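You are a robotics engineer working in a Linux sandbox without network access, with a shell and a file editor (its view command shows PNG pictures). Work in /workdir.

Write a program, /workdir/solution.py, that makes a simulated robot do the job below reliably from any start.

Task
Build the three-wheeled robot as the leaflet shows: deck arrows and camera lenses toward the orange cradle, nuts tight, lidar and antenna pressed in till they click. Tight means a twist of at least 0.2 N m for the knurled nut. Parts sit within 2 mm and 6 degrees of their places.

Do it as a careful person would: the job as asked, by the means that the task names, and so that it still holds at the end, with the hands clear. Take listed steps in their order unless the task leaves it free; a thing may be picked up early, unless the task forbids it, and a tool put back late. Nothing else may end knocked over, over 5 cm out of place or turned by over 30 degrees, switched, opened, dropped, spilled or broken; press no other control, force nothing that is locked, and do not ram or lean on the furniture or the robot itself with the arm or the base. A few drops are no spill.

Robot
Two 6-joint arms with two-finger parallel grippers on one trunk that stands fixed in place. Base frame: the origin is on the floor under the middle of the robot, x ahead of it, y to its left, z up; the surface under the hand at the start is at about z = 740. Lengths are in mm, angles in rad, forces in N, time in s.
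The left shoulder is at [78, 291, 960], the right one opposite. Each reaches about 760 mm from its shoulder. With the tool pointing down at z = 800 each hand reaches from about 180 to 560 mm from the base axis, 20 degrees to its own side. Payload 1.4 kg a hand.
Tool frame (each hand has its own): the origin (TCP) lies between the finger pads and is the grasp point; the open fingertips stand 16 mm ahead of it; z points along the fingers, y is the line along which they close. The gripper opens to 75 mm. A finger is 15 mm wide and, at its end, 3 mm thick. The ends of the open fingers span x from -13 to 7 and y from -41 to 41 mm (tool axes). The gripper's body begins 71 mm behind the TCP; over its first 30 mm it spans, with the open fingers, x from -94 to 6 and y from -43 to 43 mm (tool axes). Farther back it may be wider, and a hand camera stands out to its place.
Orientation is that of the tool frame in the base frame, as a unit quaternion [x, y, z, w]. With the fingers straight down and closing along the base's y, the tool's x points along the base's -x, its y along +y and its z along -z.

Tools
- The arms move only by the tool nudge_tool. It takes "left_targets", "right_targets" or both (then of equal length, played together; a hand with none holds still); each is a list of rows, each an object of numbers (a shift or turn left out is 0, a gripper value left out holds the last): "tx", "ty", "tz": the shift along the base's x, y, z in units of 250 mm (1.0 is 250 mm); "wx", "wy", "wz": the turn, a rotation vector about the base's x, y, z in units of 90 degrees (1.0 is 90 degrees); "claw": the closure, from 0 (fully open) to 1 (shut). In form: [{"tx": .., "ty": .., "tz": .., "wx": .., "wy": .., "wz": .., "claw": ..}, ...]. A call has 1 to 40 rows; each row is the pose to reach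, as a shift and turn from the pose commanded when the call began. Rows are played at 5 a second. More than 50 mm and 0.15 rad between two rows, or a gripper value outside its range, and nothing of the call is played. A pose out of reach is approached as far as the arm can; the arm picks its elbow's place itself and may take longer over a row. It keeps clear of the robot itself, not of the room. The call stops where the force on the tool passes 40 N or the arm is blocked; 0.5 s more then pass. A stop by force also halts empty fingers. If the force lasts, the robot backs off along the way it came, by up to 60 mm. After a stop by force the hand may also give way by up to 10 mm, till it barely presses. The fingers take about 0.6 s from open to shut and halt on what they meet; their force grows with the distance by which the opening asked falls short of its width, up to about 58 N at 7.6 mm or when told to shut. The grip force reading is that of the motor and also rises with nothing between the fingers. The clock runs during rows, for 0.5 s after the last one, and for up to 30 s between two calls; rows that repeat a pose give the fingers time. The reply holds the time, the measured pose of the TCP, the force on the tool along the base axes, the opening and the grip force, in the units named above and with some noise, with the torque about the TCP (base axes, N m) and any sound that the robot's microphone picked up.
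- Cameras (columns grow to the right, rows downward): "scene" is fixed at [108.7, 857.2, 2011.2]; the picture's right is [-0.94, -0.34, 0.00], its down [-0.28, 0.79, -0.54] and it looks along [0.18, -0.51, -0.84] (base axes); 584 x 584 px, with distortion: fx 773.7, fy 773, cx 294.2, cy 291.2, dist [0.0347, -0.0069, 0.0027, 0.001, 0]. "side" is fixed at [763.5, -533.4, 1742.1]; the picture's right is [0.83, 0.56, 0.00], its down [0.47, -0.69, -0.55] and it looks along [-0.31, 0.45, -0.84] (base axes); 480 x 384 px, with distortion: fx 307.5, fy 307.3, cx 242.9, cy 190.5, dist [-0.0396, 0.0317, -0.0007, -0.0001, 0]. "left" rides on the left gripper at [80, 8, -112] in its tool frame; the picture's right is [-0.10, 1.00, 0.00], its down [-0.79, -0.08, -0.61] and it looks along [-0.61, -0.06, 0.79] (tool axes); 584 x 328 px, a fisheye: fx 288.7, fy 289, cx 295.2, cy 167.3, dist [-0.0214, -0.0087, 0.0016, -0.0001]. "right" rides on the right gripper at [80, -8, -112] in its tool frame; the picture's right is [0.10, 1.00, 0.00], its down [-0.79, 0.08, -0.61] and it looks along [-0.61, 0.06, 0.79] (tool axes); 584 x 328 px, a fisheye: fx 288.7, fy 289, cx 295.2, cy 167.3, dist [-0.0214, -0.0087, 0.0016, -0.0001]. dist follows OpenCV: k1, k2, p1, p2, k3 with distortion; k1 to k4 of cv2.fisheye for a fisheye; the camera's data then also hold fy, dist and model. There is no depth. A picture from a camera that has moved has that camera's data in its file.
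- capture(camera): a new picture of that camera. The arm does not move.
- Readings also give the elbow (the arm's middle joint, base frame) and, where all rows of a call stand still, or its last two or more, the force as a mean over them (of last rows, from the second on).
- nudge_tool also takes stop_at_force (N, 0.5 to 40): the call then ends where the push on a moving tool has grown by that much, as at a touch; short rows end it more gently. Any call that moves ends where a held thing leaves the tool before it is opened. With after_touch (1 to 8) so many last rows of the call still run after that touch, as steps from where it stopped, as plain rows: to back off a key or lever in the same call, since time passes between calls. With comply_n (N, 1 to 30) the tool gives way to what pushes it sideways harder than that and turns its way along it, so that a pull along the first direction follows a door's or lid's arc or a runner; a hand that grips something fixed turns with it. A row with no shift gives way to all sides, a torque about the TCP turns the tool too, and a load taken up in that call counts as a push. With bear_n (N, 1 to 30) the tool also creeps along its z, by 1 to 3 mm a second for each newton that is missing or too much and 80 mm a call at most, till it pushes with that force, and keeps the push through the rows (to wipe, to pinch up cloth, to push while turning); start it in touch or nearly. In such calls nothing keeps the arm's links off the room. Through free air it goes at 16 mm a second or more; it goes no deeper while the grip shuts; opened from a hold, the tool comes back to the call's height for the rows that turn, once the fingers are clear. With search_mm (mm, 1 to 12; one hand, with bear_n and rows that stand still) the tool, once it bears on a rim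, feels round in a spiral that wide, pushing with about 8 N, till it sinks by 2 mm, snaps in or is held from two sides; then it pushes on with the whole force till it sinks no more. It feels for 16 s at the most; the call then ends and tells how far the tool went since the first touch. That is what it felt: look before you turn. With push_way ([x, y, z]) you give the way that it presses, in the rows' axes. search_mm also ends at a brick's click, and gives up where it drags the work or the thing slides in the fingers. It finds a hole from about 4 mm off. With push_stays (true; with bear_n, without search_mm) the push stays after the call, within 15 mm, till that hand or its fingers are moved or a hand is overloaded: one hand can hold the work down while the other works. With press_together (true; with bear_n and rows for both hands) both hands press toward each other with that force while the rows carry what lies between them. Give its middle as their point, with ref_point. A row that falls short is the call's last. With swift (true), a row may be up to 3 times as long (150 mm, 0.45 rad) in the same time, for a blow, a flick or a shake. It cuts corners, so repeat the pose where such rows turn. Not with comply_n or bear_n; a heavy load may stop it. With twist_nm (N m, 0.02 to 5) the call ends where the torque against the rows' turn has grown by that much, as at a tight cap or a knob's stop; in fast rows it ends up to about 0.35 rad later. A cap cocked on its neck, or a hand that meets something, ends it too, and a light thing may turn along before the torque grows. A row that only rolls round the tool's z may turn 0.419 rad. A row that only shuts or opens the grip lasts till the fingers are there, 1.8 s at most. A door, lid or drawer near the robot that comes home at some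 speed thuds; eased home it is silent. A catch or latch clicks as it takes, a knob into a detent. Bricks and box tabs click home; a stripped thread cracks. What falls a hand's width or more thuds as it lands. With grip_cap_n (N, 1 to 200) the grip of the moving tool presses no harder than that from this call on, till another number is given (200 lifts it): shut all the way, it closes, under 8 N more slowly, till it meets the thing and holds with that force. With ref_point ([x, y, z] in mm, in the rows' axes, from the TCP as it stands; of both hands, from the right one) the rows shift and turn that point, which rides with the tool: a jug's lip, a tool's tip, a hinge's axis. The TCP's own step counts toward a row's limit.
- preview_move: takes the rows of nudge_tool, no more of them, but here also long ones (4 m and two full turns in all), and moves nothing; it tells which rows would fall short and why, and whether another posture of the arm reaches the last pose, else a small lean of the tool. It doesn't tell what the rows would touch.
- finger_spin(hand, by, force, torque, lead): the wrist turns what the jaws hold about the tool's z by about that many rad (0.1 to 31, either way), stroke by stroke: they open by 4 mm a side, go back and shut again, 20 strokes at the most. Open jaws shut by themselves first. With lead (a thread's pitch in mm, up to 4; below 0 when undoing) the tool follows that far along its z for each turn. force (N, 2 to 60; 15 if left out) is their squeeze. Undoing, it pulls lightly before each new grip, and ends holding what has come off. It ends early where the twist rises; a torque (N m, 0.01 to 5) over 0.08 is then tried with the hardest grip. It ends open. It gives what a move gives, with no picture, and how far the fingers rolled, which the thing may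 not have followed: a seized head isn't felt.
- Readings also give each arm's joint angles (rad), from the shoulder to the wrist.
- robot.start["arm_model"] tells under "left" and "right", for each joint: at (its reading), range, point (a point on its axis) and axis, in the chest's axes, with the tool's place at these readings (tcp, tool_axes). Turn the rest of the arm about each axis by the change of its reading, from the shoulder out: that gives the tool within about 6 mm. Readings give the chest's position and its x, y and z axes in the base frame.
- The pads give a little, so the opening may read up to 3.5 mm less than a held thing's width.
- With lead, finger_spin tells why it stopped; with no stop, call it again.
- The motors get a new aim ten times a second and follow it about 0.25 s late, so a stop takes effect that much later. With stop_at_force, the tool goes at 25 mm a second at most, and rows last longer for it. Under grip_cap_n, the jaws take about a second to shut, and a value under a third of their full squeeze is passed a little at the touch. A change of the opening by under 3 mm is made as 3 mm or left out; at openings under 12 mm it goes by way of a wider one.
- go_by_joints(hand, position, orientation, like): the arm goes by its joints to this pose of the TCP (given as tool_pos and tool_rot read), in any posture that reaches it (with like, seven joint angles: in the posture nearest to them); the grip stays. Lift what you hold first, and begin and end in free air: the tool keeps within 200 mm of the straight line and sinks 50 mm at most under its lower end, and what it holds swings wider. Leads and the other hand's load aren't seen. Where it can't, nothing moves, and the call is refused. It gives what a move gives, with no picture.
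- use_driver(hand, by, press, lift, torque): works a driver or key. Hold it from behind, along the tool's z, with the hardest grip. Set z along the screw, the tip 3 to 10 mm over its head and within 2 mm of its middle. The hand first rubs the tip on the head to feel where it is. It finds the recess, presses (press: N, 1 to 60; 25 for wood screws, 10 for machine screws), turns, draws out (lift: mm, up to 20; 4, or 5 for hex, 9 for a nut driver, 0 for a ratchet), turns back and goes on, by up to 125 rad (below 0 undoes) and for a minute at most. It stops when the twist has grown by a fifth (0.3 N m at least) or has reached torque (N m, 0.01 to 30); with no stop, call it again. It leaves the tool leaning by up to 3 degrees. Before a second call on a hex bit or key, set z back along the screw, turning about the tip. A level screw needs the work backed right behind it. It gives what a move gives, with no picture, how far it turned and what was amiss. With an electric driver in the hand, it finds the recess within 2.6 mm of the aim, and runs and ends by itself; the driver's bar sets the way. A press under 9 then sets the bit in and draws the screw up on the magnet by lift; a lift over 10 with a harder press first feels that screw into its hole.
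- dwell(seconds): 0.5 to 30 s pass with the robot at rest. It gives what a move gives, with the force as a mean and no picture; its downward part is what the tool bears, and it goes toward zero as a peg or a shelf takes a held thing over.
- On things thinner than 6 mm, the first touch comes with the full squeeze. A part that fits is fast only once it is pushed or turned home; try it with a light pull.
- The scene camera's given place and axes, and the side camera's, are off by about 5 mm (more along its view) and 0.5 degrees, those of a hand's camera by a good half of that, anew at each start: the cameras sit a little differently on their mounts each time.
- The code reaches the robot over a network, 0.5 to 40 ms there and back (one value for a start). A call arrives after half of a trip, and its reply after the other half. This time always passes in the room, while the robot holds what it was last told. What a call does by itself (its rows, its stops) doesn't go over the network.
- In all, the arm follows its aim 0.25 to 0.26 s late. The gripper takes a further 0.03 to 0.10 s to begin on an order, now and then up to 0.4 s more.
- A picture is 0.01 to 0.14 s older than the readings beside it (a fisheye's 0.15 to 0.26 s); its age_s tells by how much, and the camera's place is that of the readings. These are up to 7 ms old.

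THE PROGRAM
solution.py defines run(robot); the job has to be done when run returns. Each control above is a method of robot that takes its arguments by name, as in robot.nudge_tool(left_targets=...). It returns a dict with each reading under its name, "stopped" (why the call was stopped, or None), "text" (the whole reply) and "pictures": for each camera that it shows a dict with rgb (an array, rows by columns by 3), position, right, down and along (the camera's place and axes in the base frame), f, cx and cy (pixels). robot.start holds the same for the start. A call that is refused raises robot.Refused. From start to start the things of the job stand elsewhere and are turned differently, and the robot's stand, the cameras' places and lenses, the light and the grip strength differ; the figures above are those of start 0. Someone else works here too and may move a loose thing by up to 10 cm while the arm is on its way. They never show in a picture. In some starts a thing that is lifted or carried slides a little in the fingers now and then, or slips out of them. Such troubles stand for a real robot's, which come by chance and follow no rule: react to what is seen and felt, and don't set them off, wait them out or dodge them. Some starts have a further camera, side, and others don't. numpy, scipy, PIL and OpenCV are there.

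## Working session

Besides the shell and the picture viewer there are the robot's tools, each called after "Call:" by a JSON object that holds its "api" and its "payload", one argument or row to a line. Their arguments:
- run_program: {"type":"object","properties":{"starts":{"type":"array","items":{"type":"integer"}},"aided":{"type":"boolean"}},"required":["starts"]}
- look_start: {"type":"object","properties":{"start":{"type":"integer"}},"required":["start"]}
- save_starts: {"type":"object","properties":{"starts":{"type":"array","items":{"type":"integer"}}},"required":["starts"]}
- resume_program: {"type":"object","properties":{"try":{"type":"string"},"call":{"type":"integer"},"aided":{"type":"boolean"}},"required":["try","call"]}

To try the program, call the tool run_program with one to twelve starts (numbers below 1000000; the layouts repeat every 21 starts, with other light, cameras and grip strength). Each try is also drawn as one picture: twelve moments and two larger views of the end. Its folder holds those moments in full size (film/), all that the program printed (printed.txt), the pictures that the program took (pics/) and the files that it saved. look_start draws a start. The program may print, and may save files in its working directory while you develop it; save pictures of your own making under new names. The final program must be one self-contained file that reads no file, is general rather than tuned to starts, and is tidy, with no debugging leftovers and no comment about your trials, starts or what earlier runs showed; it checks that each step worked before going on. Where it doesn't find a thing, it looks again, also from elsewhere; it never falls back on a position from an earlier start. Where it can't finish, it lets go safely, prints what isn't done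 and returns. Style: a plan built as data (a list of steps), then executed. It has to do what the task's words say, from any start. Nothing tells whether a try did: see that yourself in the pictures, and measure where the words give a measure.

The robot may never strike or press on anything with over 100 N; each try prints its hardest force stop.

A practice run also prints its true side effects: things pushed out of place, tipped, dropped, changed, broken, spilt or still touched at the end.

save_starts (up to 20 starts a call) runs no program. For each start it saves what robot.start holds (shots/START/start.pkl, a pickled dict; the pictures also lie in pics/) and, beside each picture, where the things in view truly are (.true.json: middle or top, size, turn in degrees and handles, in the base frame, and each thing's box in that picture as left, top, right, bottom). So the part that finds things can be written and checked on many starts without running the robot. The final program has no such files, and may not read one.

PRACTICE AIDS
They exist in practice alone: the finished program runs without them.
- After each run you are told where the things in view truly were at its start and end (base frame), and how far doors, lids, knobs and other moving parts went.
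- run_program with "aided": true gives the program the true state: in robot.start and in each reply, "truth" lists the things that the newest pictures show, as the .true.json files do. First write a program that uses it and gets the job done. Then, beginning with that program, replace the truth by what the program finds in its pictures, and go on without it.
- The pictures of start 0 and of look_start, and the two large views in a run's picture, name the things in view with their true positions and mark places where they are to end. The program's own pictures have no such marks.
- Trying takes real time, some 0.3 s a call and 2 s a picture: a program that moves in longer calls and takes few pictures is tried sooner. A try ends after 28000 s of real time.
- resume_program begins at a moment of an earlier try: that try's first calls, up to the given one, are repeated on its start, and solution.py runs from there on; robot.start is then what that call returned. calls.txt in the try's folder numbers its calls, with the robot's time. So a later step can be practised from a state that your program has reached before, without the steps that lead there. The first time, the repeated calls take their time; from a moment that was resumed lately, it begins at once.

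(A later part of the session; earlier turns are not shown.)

```bash
cd /workdir; cat src/d_vision.py
```

```text
# ---------------------------------------------------------------- pictures

class Picture:
    """One picture with its lens, and with what the arms hid from it."""

    def __init__(self, camera, data):
        self.camera, self.rgb = camera, np.asarray(data["rgb"])
        self.focal = np.array([data["f"], data.get("fy", data["f"])])
        self.centre = np.array([data["cx"], data["cy"]])
        self.fisheye = data.get("model") == "fisheye"
        self.dist = np.asarray(data.get("dist", np.zeros(5)), float)
        u, _, v = np.linalg.svd(np.array([data["right"], data["down"], data["along"]], float).T)
        self.read_pose = pose(u @ v, data["position"])
        self.size = np.array(self.rgb.shape[1::-1])
        self.tones = self.posture = None
        self.fingers, self.hands, self.links = [], [], np.zeros((0, 4))

    def balance(self, bench_colour):
        smooth = cv2.GaussianBlur(self.rgb.astype(np.float32), (0, 0), 0.6)
        self.tones = (smooth / bench_colour @ TO_TONES).astype(np.float32)

    def pixels(self, points):
        """Pixels of points that are given in the camera's frame."""
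        k = self.dist
        if self.fisheye:
            off = np.hypot(points[..., 0], points[..., 1]) + 1e-9
            angle = np.minimum(np.arctan2(off, points[..., 2]), 1.4)
            flat = points[..., :2] * (angle * np.polyval([*k[3::-1], 1], angle ** 2) / off)[..., None]
        else:
            x, y = (np.clip(points[..., i] / np.maximum(points[..., 2], 1e-3), -1.3, 1.3) for i in (0, 1))
            r2 = x * x + y * y
            gain = np.polyval([k[4], k[1], k[0], 1], r2)
            flat = np.stack([x * gain + 2 * k[2] * x * y + k[3] * (r2 + 2 * x * x),
                             y * gain + k[2] * (r2 + 2 * y * y) + 2 * k[3] * x * y], -1)
        return flat * self.focal + self.centre

    def rays(self, pixels):
        matrix = np.array([[self.focal[0], 0, self.centre[0]], [0, self.focal[1], self.centre[1]], [0, 0, 1]])
        undo = cv2.fisheye.undistortPoints if self.fisheye else cv2.undistortPoints
        flat = undo(np.ascontiguousarray(pixels, float).reshape(-1, 1, 2), matrix, self.dist)[:, 0]
        return unit(np.c_[flat, np.ones(len(flat))])

    def shows(self, pixels, border=3, vignette=True):
        inside = ((pixels > border) & (pixels < self.size - 1 - border)).all(-1)
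        if self.fisheye and vignette:
            inside &= norm((pixels - self.centre) / self.focal, axis=-1) < 0.98
        return inside


def sample(image, pixels):
    """The image's values at a two-dimensional array of pixels."""
    pixels = np.asarray(pixels, np.float32)
    return cv2.remap(image, pixels[..., 0], pixels[..., 1], cv2.INTER_LINEAR, borderMode=cv2.BORDER_REPLICATE)


def explained(seen, expected, material):
    """Like likeness, but a face may also lie in shadow, or something unknown may cover it."""
    dimmed = expected - np.array([0.45, 0, 0], np.float32)
    shadow = np.where(np.isin(material, (MATERIAL["bench"], MATERIAL["fixture"])), MATERIAL["shadow"], material)
    anything = 2.6 - 8 * (abs(seen[..., 1]) + abs(seen[..., 2])).clip(0, 0.3)
    return np.maximum(np.maximum(likeness(seen, expected, material), likeness(seen, dimmed, shadow) - 1), anything)


# ---------------------------------------------------------------- what is known, and how well

# How far the joints truly are from their readings, as mean and spread in degrees: a fixed zero, sag for
# each N m of load, play against the last motion, and a rest that follows no rule.
JOINT_ERRORS = {
    "zero": ((0, 0, 0, 0, 0, 0), (0.6, 0.6, 0.7, 2.6, 2.2, 2.6)),
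    "sag": ((0, 0.03, 0, 0.7, 1.0, 0), (0, 0.04, 0.08, 0.3, 0.6, 0)),
    "play": ((-0.15, -0.04, -0.03, -0.25, -0.1, -0.25), (0.07, 0.07, 0.07, 0.2, 0.1, 0.15)),
    "rest": ((0, 0, 0, 0, 0, 0), (0.08, 0.08, 0.1, 0.25, 0.15, 0.15)),
}
EDGE_COUNT, EDGE_NOISE = 30, 0.45


class Belief:
    """A Kalman filter over named blocks of six numbers, each a pose or a plain vector."""

    def __init__(self):
        self.values, self.slots, self.cov = {}, {}, np.zeros((0, 0))

    def span(self, name):
        return slice(6 * self.slots[name], 6 * self.slots[name] + 6)

    def put(self, name, value, cov, follows=None):
        """(Re)defines a block whose error is noise of this covariance plus a linear map of other blocks' errors."""
        if name not in self.slots:
            self.slots[name] = min(set(range(len(self.slots) + 1)) - set(self.slots.values()))
            self.cov = np.pad(self.cov, (0, max(0, 6 * self.slots[name] + 6 - len(self.cov))))
        mapping = self.matrix(follows or {})
        cross, span = mapping @ self.cov, self.span(name)
        self.cov[span], self.cov[:, span] = cross, cross.T
        self.cov[span, span] = cross @ mapping.T + cov
        self.values[name] = value

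    def loosen(self, name, cov):
        self.cov[self.span(name), self.span(name)] += cov

    def drop(self, name):
        self.slots.pop(name, None)
        self.values.pop(name, None)

    def matrix(self, parts):
        out = np.zeros((6, len(self.cov)))
        for name, part in parts.items():
            out[:, self.span(name)] += part
        return out

    def observe(self, matrix, surprise, noise):
        """Takes in a measurement of a linear map of the error."""
        cross = self.cov @ matrix.T
        gain = cross @ np.linalg.inv(matrix @ cross + noise)
        self.values = self.stepped(self.values, gain @ surprise)
        self.cov -= gain @ cross.T

    def stepped(self, values, step):
        return {name: twisted(value, step[self.span(name)]) if value.ndim == 2 else value + step[self.span(name)]
                for name, value in values.items()}


@dataclass(eq=False)
class Body:
    """A rigid thing. Its pose is a block of the belief, in the base frame or in that of the hand that holds it."""
    kind: str
    shape: Shape
    hand: str = None
    seated: bool = False


@dataclass
class Posture:
    """An arm as it was read, and the factors by which the blocks of its error model turn its joints."""
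    hand: str
    joints: np.ndarray
    tool: np.ndarray
    factors: dict


@dataclass
class Edges:
    """Points on a body's visible edges, with the edges found across each of them in a picture."""
    index: np.ndarray
    pixels: np.ndarray
    normals: np.ndarray
    slopes: np.ndarray
    steps: np.ndarray
    filters: np.ndarray
    trust: np.ndarray
    offsets: np.ndarray = None
    scores: np.ndarray = None


class Sight:
    """Keeps the belief about arms, cameras and bodies, and corrects it from pictures."""

    def __init__(self):
        self.belief, self.bodies, self.postures, self.openings = Belief(), [], {}, {}
        self.bench_colours, self.station = {}, shift(470, 0, BENCH)
        self.random = np.random.default_rng(1)
        self.fingers = {}
        for hand in HANDS:
            for block, (mean, sigma) in JOINT_ERRORS.items():
                self.belief.put((hand, block), radians(mean), np.diag(radians(sigma) ** 2))
            self.belief.put((hand, "base"), pose(at=arm_base(hand)) @ turn("y", radians(-0.85)), spread(8, 8, 3, 0.4, 0.5, 0.1))
            self.belief.put((hand, "mount"), np.eye(4), spread(1.8, 1.8, 3.5, 0.25, 0.25, 0.25))
            self.fingers[hand] = [Body(kind, SHAPES[kind], hand) for kind in ("finger+", "finger-", "palm")]
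        self.add("trunk", np.eye(4), np.zeros((6, 6)))

    # ---- arms and cameras

    def read(self, hand, joints, opening):
        """Takes in an arm's readings. The part of its error that follows no rule fades as its joints move."""
        old = self.postures.get(hand)
        play = np.zeros(6)
        if old:
            travel = joints - old.joints
            travel *= abs(travel) > 0.0015
            play = np.clip(old.factors[hand, "play"] + travel / 0.004, -1, 1)
            keep = np.exp(-abs(travel) / 0.25 - norm(travel) / 1.0 - 0.05 * (travel != 0))
            block = hand, "rest"
            self.belief.put(block, self.belief.values[block] * keep,
                            np.diag(radians(JOINT_ERRORS["rest"][1]) ** 2 * (1 - keep ** 2)), {block: np.diag(keep)})
        self.postures[hand] = Posture(hand, joints, tool_at(hand, joints), self.factors(hand, joints, play))
        self.openings[hand] = opening
        for body, side in zip(self.fingers[hand], (0.5, -0.5, 0)):
            self.belief.put(body, shift(y=side * opening), spread(0.1, 0.3, 0.1, 0.02, 0.02, 0.02))

    @staticmethod
    def factors(hand, joints, play):
        return {(hand, "zero"): np.ones(6), (hand, "sag"): gravity_load(hand, joints),
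                (hand, "play"): play, (hand, "rest"): np.ones(6)}

    def joint_error(self, factors):
        return sum(self.belief.values[block] * factor for block, factor in factors.items())

    def take(self, camera, data):
        picture = Picture(camera, data)
        if camera in HANDS:
            now = self.postures[camera]
            rest = camera, "rest"
            self.belief.put(picture, self.belief.values[rest], np.diag(radians([0.02] * 6) ** 2), {rest: np.eye(6)})
            factors = {picture if block == rest else block: factor for block, factor in now.factors.items()}
            picture.posture = Posture(camera, now.joints, picture.read_pose, factors)
            picture.fingers = [(body.shape, inverse(picture.read_pose) @ now.tool @ self.belief.values[body])
                               for body in self.fingers[camera]]
        elif camera not in self.belief.values:
            self.belief.put(camera, np.eye(4), spread(5, 5, 8, 0.5, 0.5, 0.5))
        others = [hand for hand in HANDS if hand != camera]
        picture.hands = [(body.shape, self.where(body)) for hand in others for body in self.fingers[hand]]
        picture.links = np.vstack([link_balls(hand, self.joints(hand)) for hand in others])
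        picture.balance(self.bench_colour(picture))
        return picture

    def bench_colour(self, picture):
        pixels = np.stack(np.meshgrid(*(np.arange(6, n, 12) for n in picture.size)), -1).reshape(-1, 2)
        pixels = pixels[picture.shows(pixels)]
        _, material, _ = self.cast(picture, picture.rays(pixels))
        colours = picture.rgb[pixels[:, 1], pixels[:, 0]][material == MATERIAL["bench"]].astype(float)
        if len(colours) > 40:
            level = colours.sum(1)
            middling = (level >= np.percentile(level, 35)) & (level <= np.percentile(level, 70))
            self.bench_colours[picture.camera] = np.median(colours[middling], axis=0) + 1
        return self.bench_colours.get(picture.camera, np.full(3, 125.0))

    def true_frame(self, posture, local=np.eye(4)):
        """Where a frame that rides on the tool truly is, and how that depends on the blocks."""
        joints = posture.joints + self.joint_error(posture.factors)
        frame = tool_at(posture.hand, joints) @ inverse(tool_at(posture.hand, posture.joints)) @ posture.tool
        stand, base = self.stand(posture.hand), (posture.hand, "base")
        slopes = twist_axes(stand) @ jacobian(posture.hand, joints, (frame @ local)[:3, 3])
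        parts = {block: slopes * factor for block, factor in posture.factors.items()}
        return stand @ frame, {**parts, base: twist_at((stand @ frame @ local - self.belief.values[base])[:3, 3])}

    def stand(self, hand):
        """Takes poses from where the arm should stand to where it does."""
        return self.belief.values[hand, "base"] @ pose(at=-arm_base(hand))

    def joints(self, hand):
        """The arm's true joint angles."""
        return self.postures[hand].joints + self.joint_error(self.postures[hand].factors)

    def linked(self, thing):
        """Pose of a body or of a picture's camera in the base frame, and its slopes by the blocks."""
        if isinstance(thing, Picture):
            block = (thing.camera, "mount") if thing.posture else thing.camera
            local = self.belief.values[block]
            parent, parts = self.true_frame(thing.posture, local) if thing.posture else (thing.read_pose, {})
        else:
            block, local = thing, self.belief.values[thing]
            parent, parts = self.true_frame(self.postures[thing.hand], local) if thing.hand else (np.eye(4), {})
        return parent @ local, {**parts, block: twist_axes(parent)}

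    def where(self, thing):
        return self.linked(thing)[0]

    def tool(self, hand):
        return self.true_frame(self.postures[hand])[0]

    def relation(self, body, other):
        """Matrix from the belief's error to the body's twist against another thing, about the body's origin."""
        (frame, parts), (other_frame, other_parts) = self.linked(body), self.linked(other)
        offset = frame[:3, 3] - other_frame[:3, 3]
        return self.belief.matrix(parts) - twist_at(offset) @ self.belief.matrix(other_parts)

    # ---- bodies

    def add(self, kind, frame, cov, follows=None):
        body = Body(kind, SHAPES[kind])
        self.bodies.append(body)
        self.belief.put(body, frame, cov, follows)
        return body

    def forget(self, thing):
        self.belief.drop(thing)
        if thing in self.bodies:
            self.bodies.remove(thing)

    def on_bench(self, points, margin=5):
        spot = carry(inverse(self.station), points)[..., :2]
        return ((spot > BENCH_AREA[0] + margin) & (spot < BENCH_AREA[1] - margin)).all(-1)

    def cast(self, picture, rays, skip=None):
        """Depth, material and normal that each ray of the picture should meet."""
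        camera = self.where(picture)
        origin, ways = camera[:3, 3], rays @ camera[:3, :3].T
        depth = np.where(ways[:, 2] < -0.01, (BENCH - origin[2]) / np.minimum(ways[:, 2], -0.01), 1e5)
        material = np.where(self.on_bench(origin + ways * depth[:, None]), MATERIAL["bench"], MATERIAL["unknown"])
        normal = np.tile(UP, (len(rays), 1))
        toward = picture.links[:, :3] - origin
        along = ways @ toward.T
        covered = (((toward ** 2).sum(1) - along ** 2 < (picture.links[:, 3] + 12) ** 2) & (along > 0)).any(1)
        depth[covered], material[covered] = 1, MATERIAL["unknown"]
        scene = [(body.shape, self.where(body)) for body in self.bodies if body is not skip] + picture.hands
        if picture.posture:
            unmounted = camera @ inverse(self.belief.values[picture.camera, "mount"])
            scene += [(shape, unmounted @ local) for shape, local in picture.fingers]
        for shape, frame in scene:
            toward = carry(frame, shape.middle) - origin
            along = ways @ toward
            near = np.flatnonzero((toward @ toward - along ** 2 < shape.radius ** 2) & (along > -shape.radius))
            if len(near):
                far, stuff, facing = shape.hit(carry(inverse(frame), origin), ways[near] @ frame[:3, :3])
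                closer = far < depth[near]
                near = near[closer]
                depth[near], material[near], normal[near] = far[closer], stuff[closer], facing[closer] @ frame[:3, :3].T
        return depth, material, normal

    def presence(self, picture, body):
        """How much better the picture's colours agree with the body than with its absence, and over how many pixels."""
        shape, frame, camera = body.shape, self.where(body), self.where(picture)
        relative = inverse(camera) @ frame
        points = carry(relative, shape.skin)
        rays, depth, pixels = unit(points), norm(points, axis=1), picture.pixels(points)
        facing = -(shape.skin_normals @ relative[:3, :3].T * rays).sum(1)
        seen = np.flatnonzero((facing > 0.1) & picture.shows(pixels))
        if len(seen):
            seen = seen[self.cast(picture, rays[seen])[0] > depth[seen] - 2]
        if not len(seen):
            return 0.0, 0.0
        found = shades(sample(picture.tones, pixels[None, seen])[0])
        _, behind, normal = self.cast(picture, rays[seen], body)
        material = shape.skin_materials[seen]
        gain = (likeness(found, shades(lit(material, shape.skin_normals[seen] @ frame[2, :3])), material)
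                - explained(found, shades(lit(behind, normal[:, 2])), behind))
        area = shape.skin_areas[seen] / len(shape.skin) * facing[seen] * (picture.focal[0] / depth[seen]) ** 2
        return np.clip(gain, -4, 6) @ area / area.sum(), area.sum()

    # ---- fitting a body to a picture

    def edges(self, picture, body, most=320):
        """The body's edges that the picture should show, with the step in tones that is expected across each."""
        shape, frame, camera = body.shape, self.where(body), self.where(picture)
        relative = inverse(camera) @ frame
        toward = shape.edge_points - inverse(relative)[:3, 3]
        front = [(faces * toward).sum(1) < 0 for faces in shape.edge_faces]
        index = np.flatnonzero(np.where(shape.edge_round, front[0] != front[1], front[0] | front[1]))
        points = carry(relative, shape.edge_points[index])
        pixels = picture.pixels(points)
        ways = picture.pixels(points + 0.2 * shape.edge_ways[index] @ relative[:3, :3].T) - pixels
        seen = np.flatnonzero(picture.shows(pixels) & (norm(ways, axis=1) * norm(points, axis=1) > 0.05 * picture.focal[0]))
        cells = np.c_[pixels[seen] // 2.5, np.arctan2(ways[seen, 1], ways[seen, 0]) % np.pi // 0.8]
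        seen = seen[np.unique(cells, axis=0, return_index=True)[1]]
        seen = self.random.permutation(seen)[:3 * most]
        if len(seen):
            seen = seen[self.cast(picture, unit(points[seen]))[0] > norm(points[seen], axis=1) - 0.7][:int(1.4 * most)]
        if len(seen) < 6:
            return None
        index, points, pixels = index[seen], points[seen], pixels[seen]
        normals = unit(ways[seen])[:, ::-1] * (1, -1)
        beside = pixels + np.array([-1.6, -0.3, 0.3, 1.6])[:, None, None] * normals
        depth, material, facing = (a.reshape(4, len(seen), *a.shape[1:]) for a in self.cast(picture, picture.rays(beside)))
        tones = lit(material, facing[..., 2])
        steps = tones[2] - tones[1]
        varies = np.hypot(*(MATERIAL_TABLE[material[1:3], 3] * tones[1:3, :, 0] + 0.05))
        filters = steps / np.c_[varies, [0.12] * len(seen), [0.12] * len(seen)] ** 2
        trust = np.sqrt((filters * steps).sum(1))
        trust[(material == MATERIAL["rubber"]).any(0)] *= 0.3
        real = (material[1] != material[2]) | ((facing[1] * facing[2]).sum(1) < 0.8) | (abs(depth[1] - depth[2]) > 6)
        clutter = norm(tones[0] - tones[1], axis=1) + norm(tones[3] - tones[2], axis=1)
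        usable = real & (clutter < 0.6 * norm(steps, axis=1) + 0.05)
        gripper = material == MATERIAL["gripper"]
        usable &= gripper[1] != gripper[2] if body.kind.startswith("finger") else ~gripper.any(0)
        gradient = np.stack([(picture.pixels(points + 0.1 * way) - pixels) * 10 for way in camera[:3, :3]], -1)
        gradient = (gradient * normals[..., None]).sum(1)
        slopes = np.c_[gradient, np.cross(carry(camera, points) - frame[:3, 3], gradient)]
        keep = np.flatnonzero(usable)[:most]
        if len(keep) < 6:
            return None
        return Edges(*(a[keep] for a in (index, pixels, normals, slopes, steps, filters, trust)))

    @staticmethod
    def search(picture, edges, reach):
        """Finds the likeliest few edges across each point."""
        offsets = np.arange(-reach - 1.5, reach + 1.6, 0.5)
        line = edges.pixels[:, None] + offsets[:, None] * edges.normals[:, None]
        along = (edges.normals[:, ::-1] * (1, -1))[:, None]
        profile = sum(sample(picture.tones, line + k * along) for k in (-1, 0, 1)) / 3
        change = profile[:, 4:] - profile[:, :-4]
        sure = edges.trust > 0.9
        expected = np.maximum((edges.filters * edges.steps).sum(1), 1e-6)
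        response = np.where(sure[:, None], (change * edges.filters[:, None]).sum(2) / (0.5 * expected[:, None]),
                            abs(change[..., 0]) / 0.2)
        before, middle, after = response[:, :-2], response[:, 1:-1], response[:, 2:]
        peak = (middle > before) & (middle >= after) & (middle > 0.12) & picture.shows(line[:, 3:-3], 1)
        exact = offsets[3:-3] + 0.25 * (after - before) / np.maximum(2 * middle - before - after, 1e-6)
        score = np.where(peak, np.tanh(1.6 * middle), 0)
        best = np.argsort(-score / (1 + (exact / (1.5 * reach)) ** 2), axis=1)[:, :3 if reach < 8 else 5]
        edges.offsets = np.clip(np.take_along_axis(exact, best, 1), -99, 99)
        edges.scores = np.take_along_axis(score, best, 1)

    def match(self, edges, mean, cov, reach):
        """The twist that best lays the edges on those found: information, its gradient and the share matched."""
        weight = np.clip(edges.trust / 2, 0.25, 1)
        weight *= min(1, EDGE_COUNT / weight.sum())
        root = np.linalg.cholesky(cov + spread(0.02, 0.02, 0.02, 0.01, 0.01, 0.01))
        slopes, offsets = edges.slopes @ root, edges.offsets - (edges.slopes @ mean)[:, None]

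        def agree(guesses, width):
            misses = offsets - (guesses @ slopes.T)[..., None]
            fits = edges.scores / (1 + (misses / width) ** 2) ** 2
            best = fits.argmax(-1)[..., None]
            fits, misses = (np.take_along_axis(a, best, -1)[..., 0] for a in (fits, misses))
            return fits * weight, misses, 2 * fits @ weight - (guesses ** 2).sum(1) / 2

        guesses = np.zeros((1, 6))
        if reach > 4:
            tried = self.random.normal(size=(40 * int(reach), 6))
            guesses = np.vstack([guesses, tried[np.argsort(-agree(tried, max(2, reach / 6))[2])[:int(reach)]]])
        for width in np.r_[np.geomspace(max(2.5, reach / 5), 1.3, 8), 1.3, 1.3]:
            fits, misses, _ = agree(guesses, width)
            fits = fits / (EDGE_NOISE * width / 1.3) ** 2
            guesses = guesses + np.linalg.solve(np.einsum("gn,ni,nj->gij", fits, slopes, slopes, optimize=True) + np.eye(6),
                                                ((fits * misses) @ slopes - guesses)[..., None])[..., 0]
        fits, misses, merit = agree(guesses, 1.3)
        best = merit.argmax()
        share = agree(guesses[best:best + 1], 2.0)[0].sum() / weight.sum()
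        weighted = edges.slopes.T * fits[best] / EDGE_NOISE ** 2
        return weighted @ edges.slopes, weighted @ (misses[best] + edges.slopes @ (mean + root @ guesses[best])), share

    def fit(self, picture, body, least=0.45):
        """Corrects the belief by the body's edges in the picture, if at least that share of them is found.

        Returns the share, or None where the picture shows too little of the body.
        """
        belief = self.belief
        prior, step = belief.values, np.zeros(len(belief.cov))
        for attempt in range(4):
            edges = self.edges(picture, body)
            if edges is None:
                belief.values = prior
                return None
            relation = self.relation(body, picture)
            cross = belief.cov @ relation.T
            cov, done = relation @ cross, relation @ step
            unsure = np.sqrt(np.percentile(((edges.slopes @ cov) * edges.slopes).sum(1), 80))
            reach = np.ceil(np.clip(2.8 * unsure + 2.5, 3, 45) if attempt == 0 else min(4 + unsure / 2, 8))
            self.search(picture, edges, reach)
            if attempt == 0:
                information, gradient, share = self.match(edges, np.zeros(6), cov, reach)
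            else:
                information, gradient, share = self.match(edges, np.zeros(6), cov * min(1, 2 / unsure) ** 2, 4)
            gain = cross @ np.linalg.inv(np.eye(6) + information @ cov)
            step = gain @ (gradient + information @ done)
            belief.values = belief.stepped(prior, step)
            if np.percentile(abs(edges.slopes @ (relation @ step - done)), 90) < 1.2:
                break
        if share < least:
            belief.values = prior
        else:
            belief.cov -= gain @ information @ cross.T
            belief.cov = (belief.cov + belief.cov.T) / 2
        return share
```

```bash
cd /workdir; cat src/e_search.py src/f_arm.py src/g_space.py
```

```text
# ---------------------------------------------------------------- finding bodies

class Canvas:
    """A picture, with how well the bodies known so far explain each of its pixels."""

    def __init__(self, sight, picture):
        self.picture, self.shades = picture, shades(picture.tones)
        self.grid = np.stack(np.meshgrid(*(np.arange(0.5, n, 2) for n in picture.size)), -1)
        self.rays = picture.rays(self.grid)
        self.shown = picture.shows(self.grid)
        self.layers = np.dstack([self.shades, np.zeros(self.shades.shape[:2], np.float32)])
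        self.depth = np.zeros(self.shown.shape, np.float32)
        self.bench = np.zeros(self.shown.shape, bool)
        self.paint(sight)

    def paint(self, sight, body=None):
        """Works out what to expect, all over or round one body."""
        self.camera = sight.where(self.picture)
        low, high = np.zeros(2, int), np.array(self.shown.shape[::-1])
        if body:
            pixels = self.picture.pixels(carry(inverse(self.camera) @ sight.where(body), body.shape.edge_points)) / 2
            low, high = np.maximum(low, pixels.min(0).astype(int) - 4), np.minimum(high, pixels.max(0).astype(int) + 5)
        if (high <= low).any():
            return
        part, full = np.s_[low[1]:high[1], low[0]:high[0]], np.s_[2 * low[1]:2 * high[1], 2 * low[0]:2 * high[0]]
        rays = self.rays.reshape(*self.shown.shape, 3)[part]
        depth, material, normal = sight.cast(self.picture, rays.reshape(-1, 3))
        depth, material = depth.reshape(rays.shape[:2]), material.reshape(rays.shape[:2])
        self.depth[part] = cv2.erode(depth.astype(np.float32), np.ones((3, 3))) * self.shown[part]
        self.bench[part] = ~np.isin(material, [MATERIAL[name] for name in ("unknown", "gripper", "paper")])
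        seen = self.shades[full]
        expected = np.dstack([shades(lit(material, normal[:, 2].reshape(depth.shape))), material]).astype(np.float32)
        expected = np.pad(expected.repeat(2, 0).repeat(2, 1), ((2, 2), (2, 2), (0, 0)), "edge")
        beside = [expected[i:i + seen.shape[0], j:j + seen.shape[1]] for i, j in ((2, 2), (0, 0), (0, 4), (4, 0), (4, 4))]
        best = explained(seen, beside[0][..., :3], beside[0][..., 3].astype(int))
        for other in beside[1:]:
            differs = abs(other - beside[0]).max(2) > 0.1
            best[differs] = np.maximum(best[differs], explained(seen[differs], other[differs, :3], other[differs, 3].astype(int)))
        self.layers[full + (3,)] = best

    def clues(self, material):
        """Rays (in the base frame) of the pixels that look like this material and are not explained, with weights."""
        layers = self.layers[:2 * self.shown.shape[0]:2, :2 * self.shown.shape[1]:2]
        best = np.max([likeness(layers[..., :3], shades(lit(material, np.array(upness))), material) for upness in (0.0, 1.0)], 0)
        gain = np.clip(best - layers[..., 3] - 1, 0, 3) * (self.bench & (self.depth > 60))
        index = np.flatnonzero(gain)
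        return self.rays[index] @ self.camera[:3, :3].T, gain.ravel()[index] * self.depth.ravel()[index] / self.picture.focal[0]

    def gains(self, shape, frames, count):
        """For each pose of the shape, the gain in log likelihood over the pixels that it would cover, and their number."""
        relative = (inverse(self.camera) @ frames).astype(np.float32)
        out = np.zeros((2, len(frames)))
        middles = relative[:, :3, :3] @ shape.middle + relative[:, :3, 3]
        reach = 1.3 * shape.radius * self.picture.focal[0] / norm(middles, axis=1)
        near = np.flatnonzero(self.picture.shows(self.picture.pixels(middles), -reach[:, None], False))
        if len(near):
            turned = np.swapaxes(relative[near, :3, :3], 1, 2)
            points = shape.skin[:count].astype(np.float32) @ turned + relative[near, None, :3, 3]
            depth, pixels = norm(points, axis=2), self.picture.pixels(points)
            facing = -(shape.skin_normals[:count].astype(np.float32) @ turned * points).sum(2) / depth
            free = cv2.remap(self.depth, *np.moveaxis(pixels / 2 - 0.25, 2, 0).astype(np.float32), cv2.INTER_NEAREST)
            area = np.maximum(facing, 0) * (free > depth - 12) * (self.picture.focal[0] / depth) ** 2
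            area *= shape.skin_areas[:count] / count
            seen, material = sample(self.layers, pixels), shape.skin_materials[:count]
            expected = shades(lit(material, frames[near, 2, :3] @ shape.skin_normals[:count].T))
            gain = np.clip(likeness(seen[..., :3], expected, material) - seen[..., 3], -4, 6)
            out[:, near] = (gain * area).sum(1), area.sum(1)
        return out


class Search:
    """Looks for bodies in several pictures at once, by trying poses against the colours that are still unexplained."""

    def __init__(self, sight, pictures):
        self.sight, self.random = sight, sight.random
        self.canvases = [Canvas(sight, picture) for picture in pictures]

    def merit(self, kind, frames, count):
        """Gain of each pose, in which a tilt or a place above the bench counts a little against it, and gain per pixel."""
        gain, area = sum(canvas.gains(SHAPES[kind], frames, count) for canvas in self.canvases)
        lift = self.lift(kind, frames)
        tilt = np.arccos(np.clip(frames[:, 2, :3] @ KINDS[kind].stances[:, 2, :3].T, -1, 1)).min(1)
        doubt = 0.02 * np.minimum(lift, 4) + 0.002 * lift + 0.05 * (tilt / KINDS[kind].tilts) ** 2
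        inside = self.sight.on_bench(frames[:, :3, 3], -30)
        return np.where(inside, gain - abs(gain) * doubt, -np.inf), gain / np.maximum(area, 1)

    @staticmethod
    def lift(kind, frames):
        return (frames[:, 2, :3] @ SHAPES[kind].corners.T).min(1) + frames[:, 2, 3] - BENCH

    def guesses(self, kind, count, stances):
        """Poses that put a point of the body's telltale material on an unexplained pixel of that colour."""
        shape, material = SHAPES[kind], MATERIAL[KINDS[kind].telltale]
        clues = [canvas.clues(material) for canvas in self.canvases]
        weights = np.concatenate([weight for _, weight in clues]).astype(float)
        if not len(weights):
            return np.zeros((0, 4, 4))
        pick = self.random.choice(len(weights), count, p=weights / weights.sum())
        ways = np.vstack([way for way, _ in clues])[pick]
        origins = np.repeat([canvas.camera[:3, 3] for canvas in self.canvases], [len(way) for way, _ in clues], 0)[pick]
        frames = turn("z", KINDS[kind].swing * self.random.uniform(-1, 1, count)) @ self.random.choice(stances, count)
        raised = self.random.exponential(8 if len(stances) < 4 else 30, count) * (self.random.random(count) < 0.3)
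        frames[:, 2, 3] = KINDS[kind].raised * raised - self.lift(kind, frames)
        choices = self.random.choice(np.flatnonzero(shape.skin_materials == material), (count, 4))
        facing = np.einsum("nij,nkj,ni->nk", frames[:, :3, :3], shape.skin_normals[choices], ways)
        points = np.einsum("nij,nj->ni", frames[:, :3, :3], shape.skin[choices[np.arange(count), facing.argmin(1)]])
        run = (frames[:, 2, 3] + points[:, 2] - origins[:, 2]) / np.minimum(ways[:, 2], -0.05)
        frames[:, :2, 3] = (origins + ways * run[:, None] - points)[:, :2]
        return frames

    def shaken(self, kind, frames, size, count):
        """So many poses near each of these, the first being the pose itself."""
        shape, known = SHAPES[kind], KINDS[kind]
        sigma = np.array([shape.radius, shape.radius, 25 * known.raised, 5 * known.tilts, 5 * known.tilts, 1.5]) * size
        twists = self.random.normal(size=(len(frames), count, 6)) * sigma * (self.random.random((len(frames), count, 6)) < 0.6)
        twists[:, 0] = 0
        twists, frames = twists.reshape(-1, 6), frames.repeat(count, 0)
        out = self.turned(kind, frames, spin(twists[:, 3:]))
        out[:, :3, 3] += twists[:, :3]
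        lift = self.lift(kind, out)
        out[:, 2, 3] -= np.where((lift < 0) | (self.random.random(len(out)) < 0.2) & twists.any(1), lift, 0)
        return out

    @staticmethod
    def turned(kind, frames, rotations):
        middle = SHAPES[kind].middle
        turned = rotations @ frames[..., :3, :3]
        return pose(turned, frames[..., :3, 3] + (frames[..., :3, :3] - turned) @ middle)

    def refined(self, kind, frames, rounds):
        for keep, size, count in rounds:
            tried = self.shaken(kind, frames[:keep], size, 28)
            merit = self.merit(kind, tried, count)[0].reshape(-1, 28)
            frames = tried.reshape(-1, 28, 4, 4)[np.arange(len(merit)), merit.argmax(1)][np.argsort(-merit.max(1))]
        return frames

    def best(self, kind, tumbled=False):
        """The likeliest pose of one more body of this kind, with its gain in all and per pixel."""
        known = KINDS[kind]
        frames = self.guesses(kind, 1200, np.concatenate([known.stances, TUMBLES]) if tumbled else known.stances)
        if not len(frames):
            return None, 0, 0
        frames, chosen = frames[np.argsort(-self.merit(kind, frames, 48)[0])[:300]], []
        for frame in frames:
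            if sum(norm(frame[:3, 3] - other[:3, 3]) < SHAPES[kind].radius for other in chosen) < 4:
                chosen.append(frame)
        frames = self.refined(kind, np.array(chosen), [(16, 0.25, 64), (12, 0.15, 96), (6, 0.1, 128), (3, 0.05, 200)])
        around = self.turned(kind, frames[:1], turn("z", np.linspace(-1, 1, 90) * known.swing)[:, :3, :3])
        merit = self.merit(kind, around, 400)[0]
        peaks = np.where((merit >= np.roll(merit, 1)) & (merit >= np.roll(merit, -1)), merit, -np.inf)
        frames = np.concatenate([frames[:2], around[np.argsort(-peaks)[:3]]])
        frames = self.refined(kind, frames, [(5, 0.06, 300), (4, 0.04, 400), (2, 0.025, 400), (2, 0.015, 400)])
        return frames[0], *(value[0] for value in self.merit(kind, frames[:1], 600))

    def find(self, kind, tumbled=False):
        """Adds the likeliest body of this kind to the belief and fits it; None if there is no likely one."""
        frame, gain, per_pixel = self.best(kind, tumbled)
        if gain < 40 or per_pixel < 0.35:
            return None
        known, size = KINDS[kind], 2 + SHAPES[kind].radius / 40
        tilt = np.degrees(known.tilts)
        body = self.sight.add(kind, frame, spread(size, size, 0.1 + 3 * known.raised, tilt, tilt, 4))
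        for canvas in sorted(self.canvases, key=lambda canvas: -canvas.gains(body.shape, frame[None], 100)[1, 0]):
            if self.sight.presence(canvas.picture, body)[0] > 0:
                self.sight.fit(canvas.picture, body)
        for canvas in self.canvases:
            canvas.paint(self.sight, body)
        return body


# ---------------------------------------------------------------- moving the arms

OPEN = 75.0
STIFFNESS = np.array([80.0, 80, 80, 10, 10, 10])
DRAG = radians([0.28, 1.5, 0.83, 0.85, 0.8, 0.82])
SCATTER = radians([0.06, 0.15, 0.12, 0.15, 0.12, 0.12])
JOINT_SETS = [list(chosen) for count in range(1, 7) for chosen in itertools.combinations(range(6), count)]


class Trouble(Exception):
    """Something did not go as meant; the step may be tried again."""


class Arm:
    """Drives one arm by its joints. Friction makes each joint trail its aim, so the aim leads by what was learnt of that."""

    def __init__(self, rig, hand):
        self.rig, self.sight, self.hand = rig, rig.sight, hand
        self.aim, self.bias, self.drag = self.reading, radians([0, -0.15, -0.12, 0, 0, 0]), DRAG.copy()

    @property
    def reading(self):
        return self.sight.postures[self.hand].joints

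    @property
    def joints(self):
        return self.sight.joints(self.hand)

    @property
    def tool(self):
        return self.sight.tool(self.hand)

    @property
    def opening(self):
        return self.sight.openings[self.hand]

    @property
    def load(self):
        return next((body for body in self.sight.bodies if body.hand == self.hand), None)

    def joints_for(self, tools):
        return joints_for(self.hand, inverse(self.sight.stand(self.hand)) @ tools)

    def tool_at(self, joints):
        return self.sight.stand(self.hand) @ tool_at(self.hand, joints)

    def jacobian(self, point):
        stand = self.sight.stand(self.hand)
        return twist_axes(stand) @ jacobian(self.hand, self.joints, carry(inverse(stand), point))

    def strain(self, joints):
        """A cost for postures near the joints' limits or at full stretch; infinite beyond."""
        read = joints - self.sight.belief.values[self.hand, "zero"]
        room = np.minimum(read - JOINT_LOW, JOINT_HIGH - read)
        room[..., 2] = np.minimum(room[..., 2], read[..., 2] - 0.42)
        cost = (np.maximum(0.3 - room, 0) ** 2).sum(-1) * 15
        return np.where((room > 0.07).all(-1), cost, np.inf)

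    def balls(self, joints, opening=None, loaded=True):
        """The balls of hand, load and arm at these postures."""
        local = hand_balls(self.hand, self.opening if opening is None else opening)
        if loaded and self.load:
            skin = carry(self.sight.belief.values[self.load], self.load.shape.skin[:int(20 + 2 * self.load.shape.radius)])
            local = np.vstack([local, np.c_[skin, np.full(len(skin), 3)]])
        links = link_balls(self.hand, joints)
        links[..., :3] = carry(self.sight.stand(self.hand), links[..., :3])
        return np.concatenate([placed(self.tool_at(joints), local), links], -2)

    def send(self, aims, pace=44, opening=None, **options):
        """Plays these aims, with as many rows between them as the pace (mm a row) asks for."""
        rows, last = [], self.aim
        for aim in aims:
            twist = twist_between(tool_at(self.hand, last), tool_at(self.hand, aim))
            count = int(max(norm(twist[:3]) / pace, norm(twist[3:]) / min(0.13, pace / 150))) + 1
            rows += list(np.linspace(last, aim, count + 1)[1:])
            last = aim
        for first in range(0, len(rows), 40):
            start, targets = tool_at(self.hand, self.aim), []
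            for self.aim in rows[first:first + 40]:
                twist = twist_between(start, tool_at(self.hand, self.aim)) / np.repeat([250, np.pi / 2], 3)
                targets.append(dict(zip(("tx", "ty", "tz", "wx", "wy", "wz"), twist.tolist())))
                if opening is not None:
                    targets[-1]["claw"] = float(np.clip(1 - opening / OPEN, 0, 1))
            reply = self.rig.take_in(self.rig.robot.nudge_tool(**{self.hand + "_targets": targets}, **options))
            short = [key for key in reply if "out of reach" in key]
            if reply["stopped"] or short:
                self.aim = self.reading
                raise Trouble(f"the {self.hand} arm was stopped: {reply['stopped'] or short[0]}")

    def lead(self, path, push=np.zeros(6)):
        """Aims that take the true joints along the path, and the way that each joint goes last."""
        play = self.sight.postures[self.hand].factors[self.hand, "play"]
        last, lag, ways, aims = self.joints, self.aim - self.reading, np.zeros(6), []
        for goal in path:
            moving = abs(goal - last) > 2e-4
            ways, play = (np.where(moving, np.sign(goal - last), old) for old in (ways, play))
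            wanted = np.where(moving, self.bias + ways * self.drag + push, lag)
            if not aims and (abs(wanted - lag) > 0.5 * self.drag).any():
                aims.append(self.reading + 0.85 * wanted + 0.15 * lag)
            aims.append(goal - self.sight.joint_error(self.sight.factors(self.hand, goal, play)) + wanted)
            last, lag = goal, wanted
        return aims, ways

    def follow(self, path, pace=44, touching=False, **options):
        """Moves the true joints along the path; in free air this also teaches how much they trail."""
        aims, ways = self.lead(path)
        self.send(aims, pace, **options)
        if not touching:
            surprise = (self.aim - self.reading - self.bias - ways * self.drag) * abs(ways)
            self.bias += 0.5 * np.clip(surprise, -0.03, 0.03)
            self.drag = np.clip(self.drag + 0.15 * ways * surprise, 0.6 * DRAG, 1.6 * DRAG)

    def line(self, goal, step=12):
        """Joint angles along the straight way to this pose of the tool."""
        start = self.tool
        twist = twist_between(start, goal)
        count = int(max(norm(twist[:3]) / step, norm(twist[3:]) / 0.1)) + 1
        path = self.joints_for(np.array([twisted(start, twist * (k + 1) / count) for k in range(count)]))
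        if not np.isfinite(path).all():
            raise Trouble(f"the {self.hand} arm does not reach that far")
        return path

    def settle(self, goal, weights, tries=8):
        """Brings the tool so near the goal that the weighted twist is under 1, moving as few joints as will do."""
        for _ in range(tries):
            miss = weights @ twist_between(self.tool, goal)
            if norm(miss) < 1:
                return True
            slopes = weights @ self.jacobian(self.tool[:3, 3])
            choices = []
            for chosen in JOINT_SETS:
                step, part = np.zeros(6), slopes[:, chosen]
                step[chosen] = np.linalg.solve(part.T @ part + 30 * np.eye(len(chosen)), part.T @ miss)
                choices.append((norm(miss - slopes @ step) ** 2 + norm(part * SCATTER[chosen]) ** 2, step))
            self.follow([self.joints + min(choices, key=lambda choice: choice[0])[1]], pace=10)
        return norm(weights @ twist_between(self.tool, goal)) < 1

    def relax(self):
        """Puts each aim in the middle of its joint's dead band, so that the hand stays put when it lets go."""
        self.send([self.reading + self.bias], pace=15)

    def grip(self, opening, **options):
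        self.send([self.aim], opening=opening, **options)


class Rig:
    """The robot: its readings, its cameras and its two arms."""

    def __init__(self, robot):
        self.robot, self.sight, self.sounds = robot, Sight(), []
        self.take_in(robot.start)
        self.arms = {hand: Arm(self, hand) for hand in HANDS}
        self.fixed_cameras = [camera for camera in ("scene", "side") if camera in robot.start["pictures"]]

    def take_in(self, reply):
        """Reads the joints, made finer by the tool's pose, which is rounded less."""
        for hand in HANDS:
            read, side = reply[hand + "_joint angles"], SIDE[hand]
            joints = np.array([side * read[0], read[1], read[3], read[4], side * (read[5] - np.pi / 2), side * read[6]])
            tool = pose(Rotation.from_quat(reply[hand + "_tool_rot"]).as_matrix(), reply[hand + "_tool_pos"])
            weights = 1 / np.repeat([0.14, 0.001], 3)
            slopes = jacobian(hand, joints, tool[:3, 3]) * weights[:, None]
            miss = twist_between(tool_at(hand, joints), tool) * weights
            joints += np.linalg.solve(slopes.T @ slopes + np.eye(6) / 0.0004 ** 2, slopes.T @ miss)
            self.sight.read(hand, joints, reply[hand + "_gripper_width"])
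        self.reply = reply
        return reply

    def capture(self, camera):
        return self.sight.take(camera, self.robot.capture(camera=camera)["pictures"][camera])

    def other(self, arm):
        return next(other for other in self.arms.values() if other is not arm)


# ---------------------------------------------------------------- room to move

FAR = 45.0
PARKED = {hand: np.array([-0.45 * SIDE[hand], -0.15, 1.75, 1.2, 0, 0]) for hand in HANDS}


class Space:
    """What one arm must keep clear of: the bench, the bodies that it does not hold, and further balls."""

    def __init__(self, arm, skip=(), balls=np.zeros((0, 4))):
        self.arm, self.balls, self.things = arm, balls, []
        for body in arm.sight.bodies:
            if body.hand != arm.hand and body not in skip:
                frame = arm.sight.where(body)
                corners = carry(frame, body.shape.corners)
                self.things.append((body.shape, inverse(frame), corners.min(0) - FAR, corners.max(0) + FAR))

    @classmethod
    def beside(cls, arm, postures=None, skip=()):
        """The space that the other arm leaves, where it is and where it is going to be."""
        other = arm.rig.other(arm)
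        balls = other.balls(np.array([other.joints, *([] if postures is None else postures)]), loaded=False)
        coarse = np.concatenate([balls[:, :-10:9] + (0, 0, 0, 12), balls[:, -11:] + (0, 0, 0, 8)], 1)
        return cls(arm, skip, coarse.reshape(-1, 4))

    def gaps(self, balls):
        """How far each ball is from everything, up to FAR."""
        flat = balls.reshape(-1, 4).astype(np.float32)
        middles, radii = flat[:, :3], flat[:, 3]
        gaps = np.minimum(middles[:, 2] - radii - BENCH, FAR)
        lows, highs = (middles - radii[:, None]).T.copy(), (middles + radii[:, None]).T.copy()
        lowest, highest = lows.min(1), highs.max(1)

        def within(low, high):
            if (lowest > high).any() or (highest < low).any():
                return []
            return np.flatnonzero(((highs > low[:, None]) & (lows < high[:, None])).all(0))

        for shape, back, low, high in self.things:
            near = within(low, high)
            if len(near):
                gaps[near] = np.minimum(gaps[near], shape.distance(carry(back, middles[near])) - radii[near])
        if len(self.balls):
            reach = self.balls[:, 3:] + FAR
            near = within((self.balls[:, :3] - reach).min(0), (self.balls[:, :3] + reach).max(0))
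            if len(near):
                apart = (cdist(middles[near], self.balls[:, :3]) - self.balls[:, 3]).min(1)
                gaps[near] = np.minimum(gaps[near], apart - radii[near])
        return gaps.reshape(balls.shape[:-1])

    def clearance(self, postures, opening=None):
        return self.gaps(self.arm.balls(postures, opening)).min(-1)

    def route(self, goal, wanted=22):
        """Joint angles from here to the goal, straight or by way of higher postures."""
        arm, random = self.arm, self.arm.sight.random
        start = arm.joints
        ends = self.clearance(np.array([start, goal]))

        def raised(joints, height):
            higher = arm.joints_for(shift(z=height) @ arm.tool_at(joints))
            return higher if np.isfinite(arm.strain(higher)) else joints - (0, height / 450, 0, 0, 0, 0)

        def drawn_in(joints, share):
            return joints + share * (np.r_[joints[0], PARKED[arm.hand][1:4], joints[4:]] - joints)

        ways = [[], *([raised(start, a), raised(goal, b)] for a, b in
                      ((50, 50), (100, 50), (50, 100), (100, 100), (160, 100), (100, 160), (160, 160), (220, 220)))]
        ways += [[raised(start, height), drawn_in(start, share), drawn_in(goal, share), raised(goal, height)]
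                 for share in (0.6, 1) for height in (50, 120)]
        ways += [[raised(start, random.uniform(0, 120)), drawn_in((start + goal) / 2, random.random()) + random.normal(0, 0.3, 6),
                  raised(goal, random.uniform(0, 120))] for _ in range(25)]
        best, best_lack = None, np.inf
        for way in ways:
            if way and not np.isfinite(arm.strain(np.array(way))[1:-1]).all():
                continue
            corners = np.array([start, *way, goal])
            counts = (abs(np.diff(corners, axis=0)) @ (550, 550, 400, 250, 170, 110) / 25).astype(int) + 1
            path = np.vstack([np.linspace(a, b, n + 1)[1:] for a, b, n in zip(corners, corners[1:], counts)])
            places = arm.tool_at(np.vstack([start, path]))[:, :3, 3]
            run = np.cumsum(norm(np.diff(places, axis=0), axis=1))
            needed = np.minimum(wanted, np.minimum(ends[0] + 0.25 * run, ends[1] + 0.25 * (run[-1] - run)) - 2)
            lack = (needed - self.clearance(path)).max()
            if lack < best_lack:
                best, best_lack = corners[1:], lack
            if lack <= 0:
                break
        if best_lack > 0.45 * wanted:
            raise Trouble(f"the {arm.hand} arm finds no way")
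        return best

    def viewpoint(self, target, near, far, slope, unlike=(), wanted=24):
        """A posture whose camera sees the target from about this slope, and from another side than these directions."""
        arm, count = self.arm, 4000
        low, high = np.array([(-25, -25, -45, -100, 15, -16), (25, 62, 45, 100, 28, 16)])
        heading, tilt, side, roll, up, across = radians(arm.sight.random.uniform(low, high, (count, 6))).T
        heading += np.arctan2(*(target - arm_base(arm.hand))[1::-1])
        tools = turn("z", heading) @ turn("y", np.pi - tilt) @ turn("x", side) @ turn("z", roll)
        ways = (tools @ turn("y", -up) @ turn("x", across))[:, :3, 2]
        distance = arm.sight.random.uniform(near, far, count)
        tools[:, :3, 3] = target - ways * distance[:, None] - tools[:, :3, :3] @ (80, -8 * SIDE[arm.hand], -112)
        postures = arm.joints_for(tools)
        cost = (arm.strain(postures) + distance / 120 + 0.2 * norm(postures - arm.joints, axis=1)
                + ((np.arcsin(-ways[:, 2]) - radians(slope)) / 0.35) ** 2)
        for other in unlike:
            cost += 3 * (ways @ other) ** 2
        order = np.argsort(cost)[:min(np.isfinite(cost).sum(), 900)]
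        for chunk in np.array_split(order, len(order) // 60 + 1):
            if len(chunk):
                lines = target - ways[chunk, None] * np.linspace(45, distance[chunk], 14).T[..., None]
                free = self.gaps(np.concatenate([lines, np.full(lines.shape[:2] + (1,), 6)], -1)).min(1) > 0
                free &= self.clearance(postures[chunk]) > wanted
                if free.any():
                    return postures[chunk[free.argmax()]], ways[chunk[free.argmax()]]
        raise Trouble(f"the {arm.hand} hand finds no place to look from")
```

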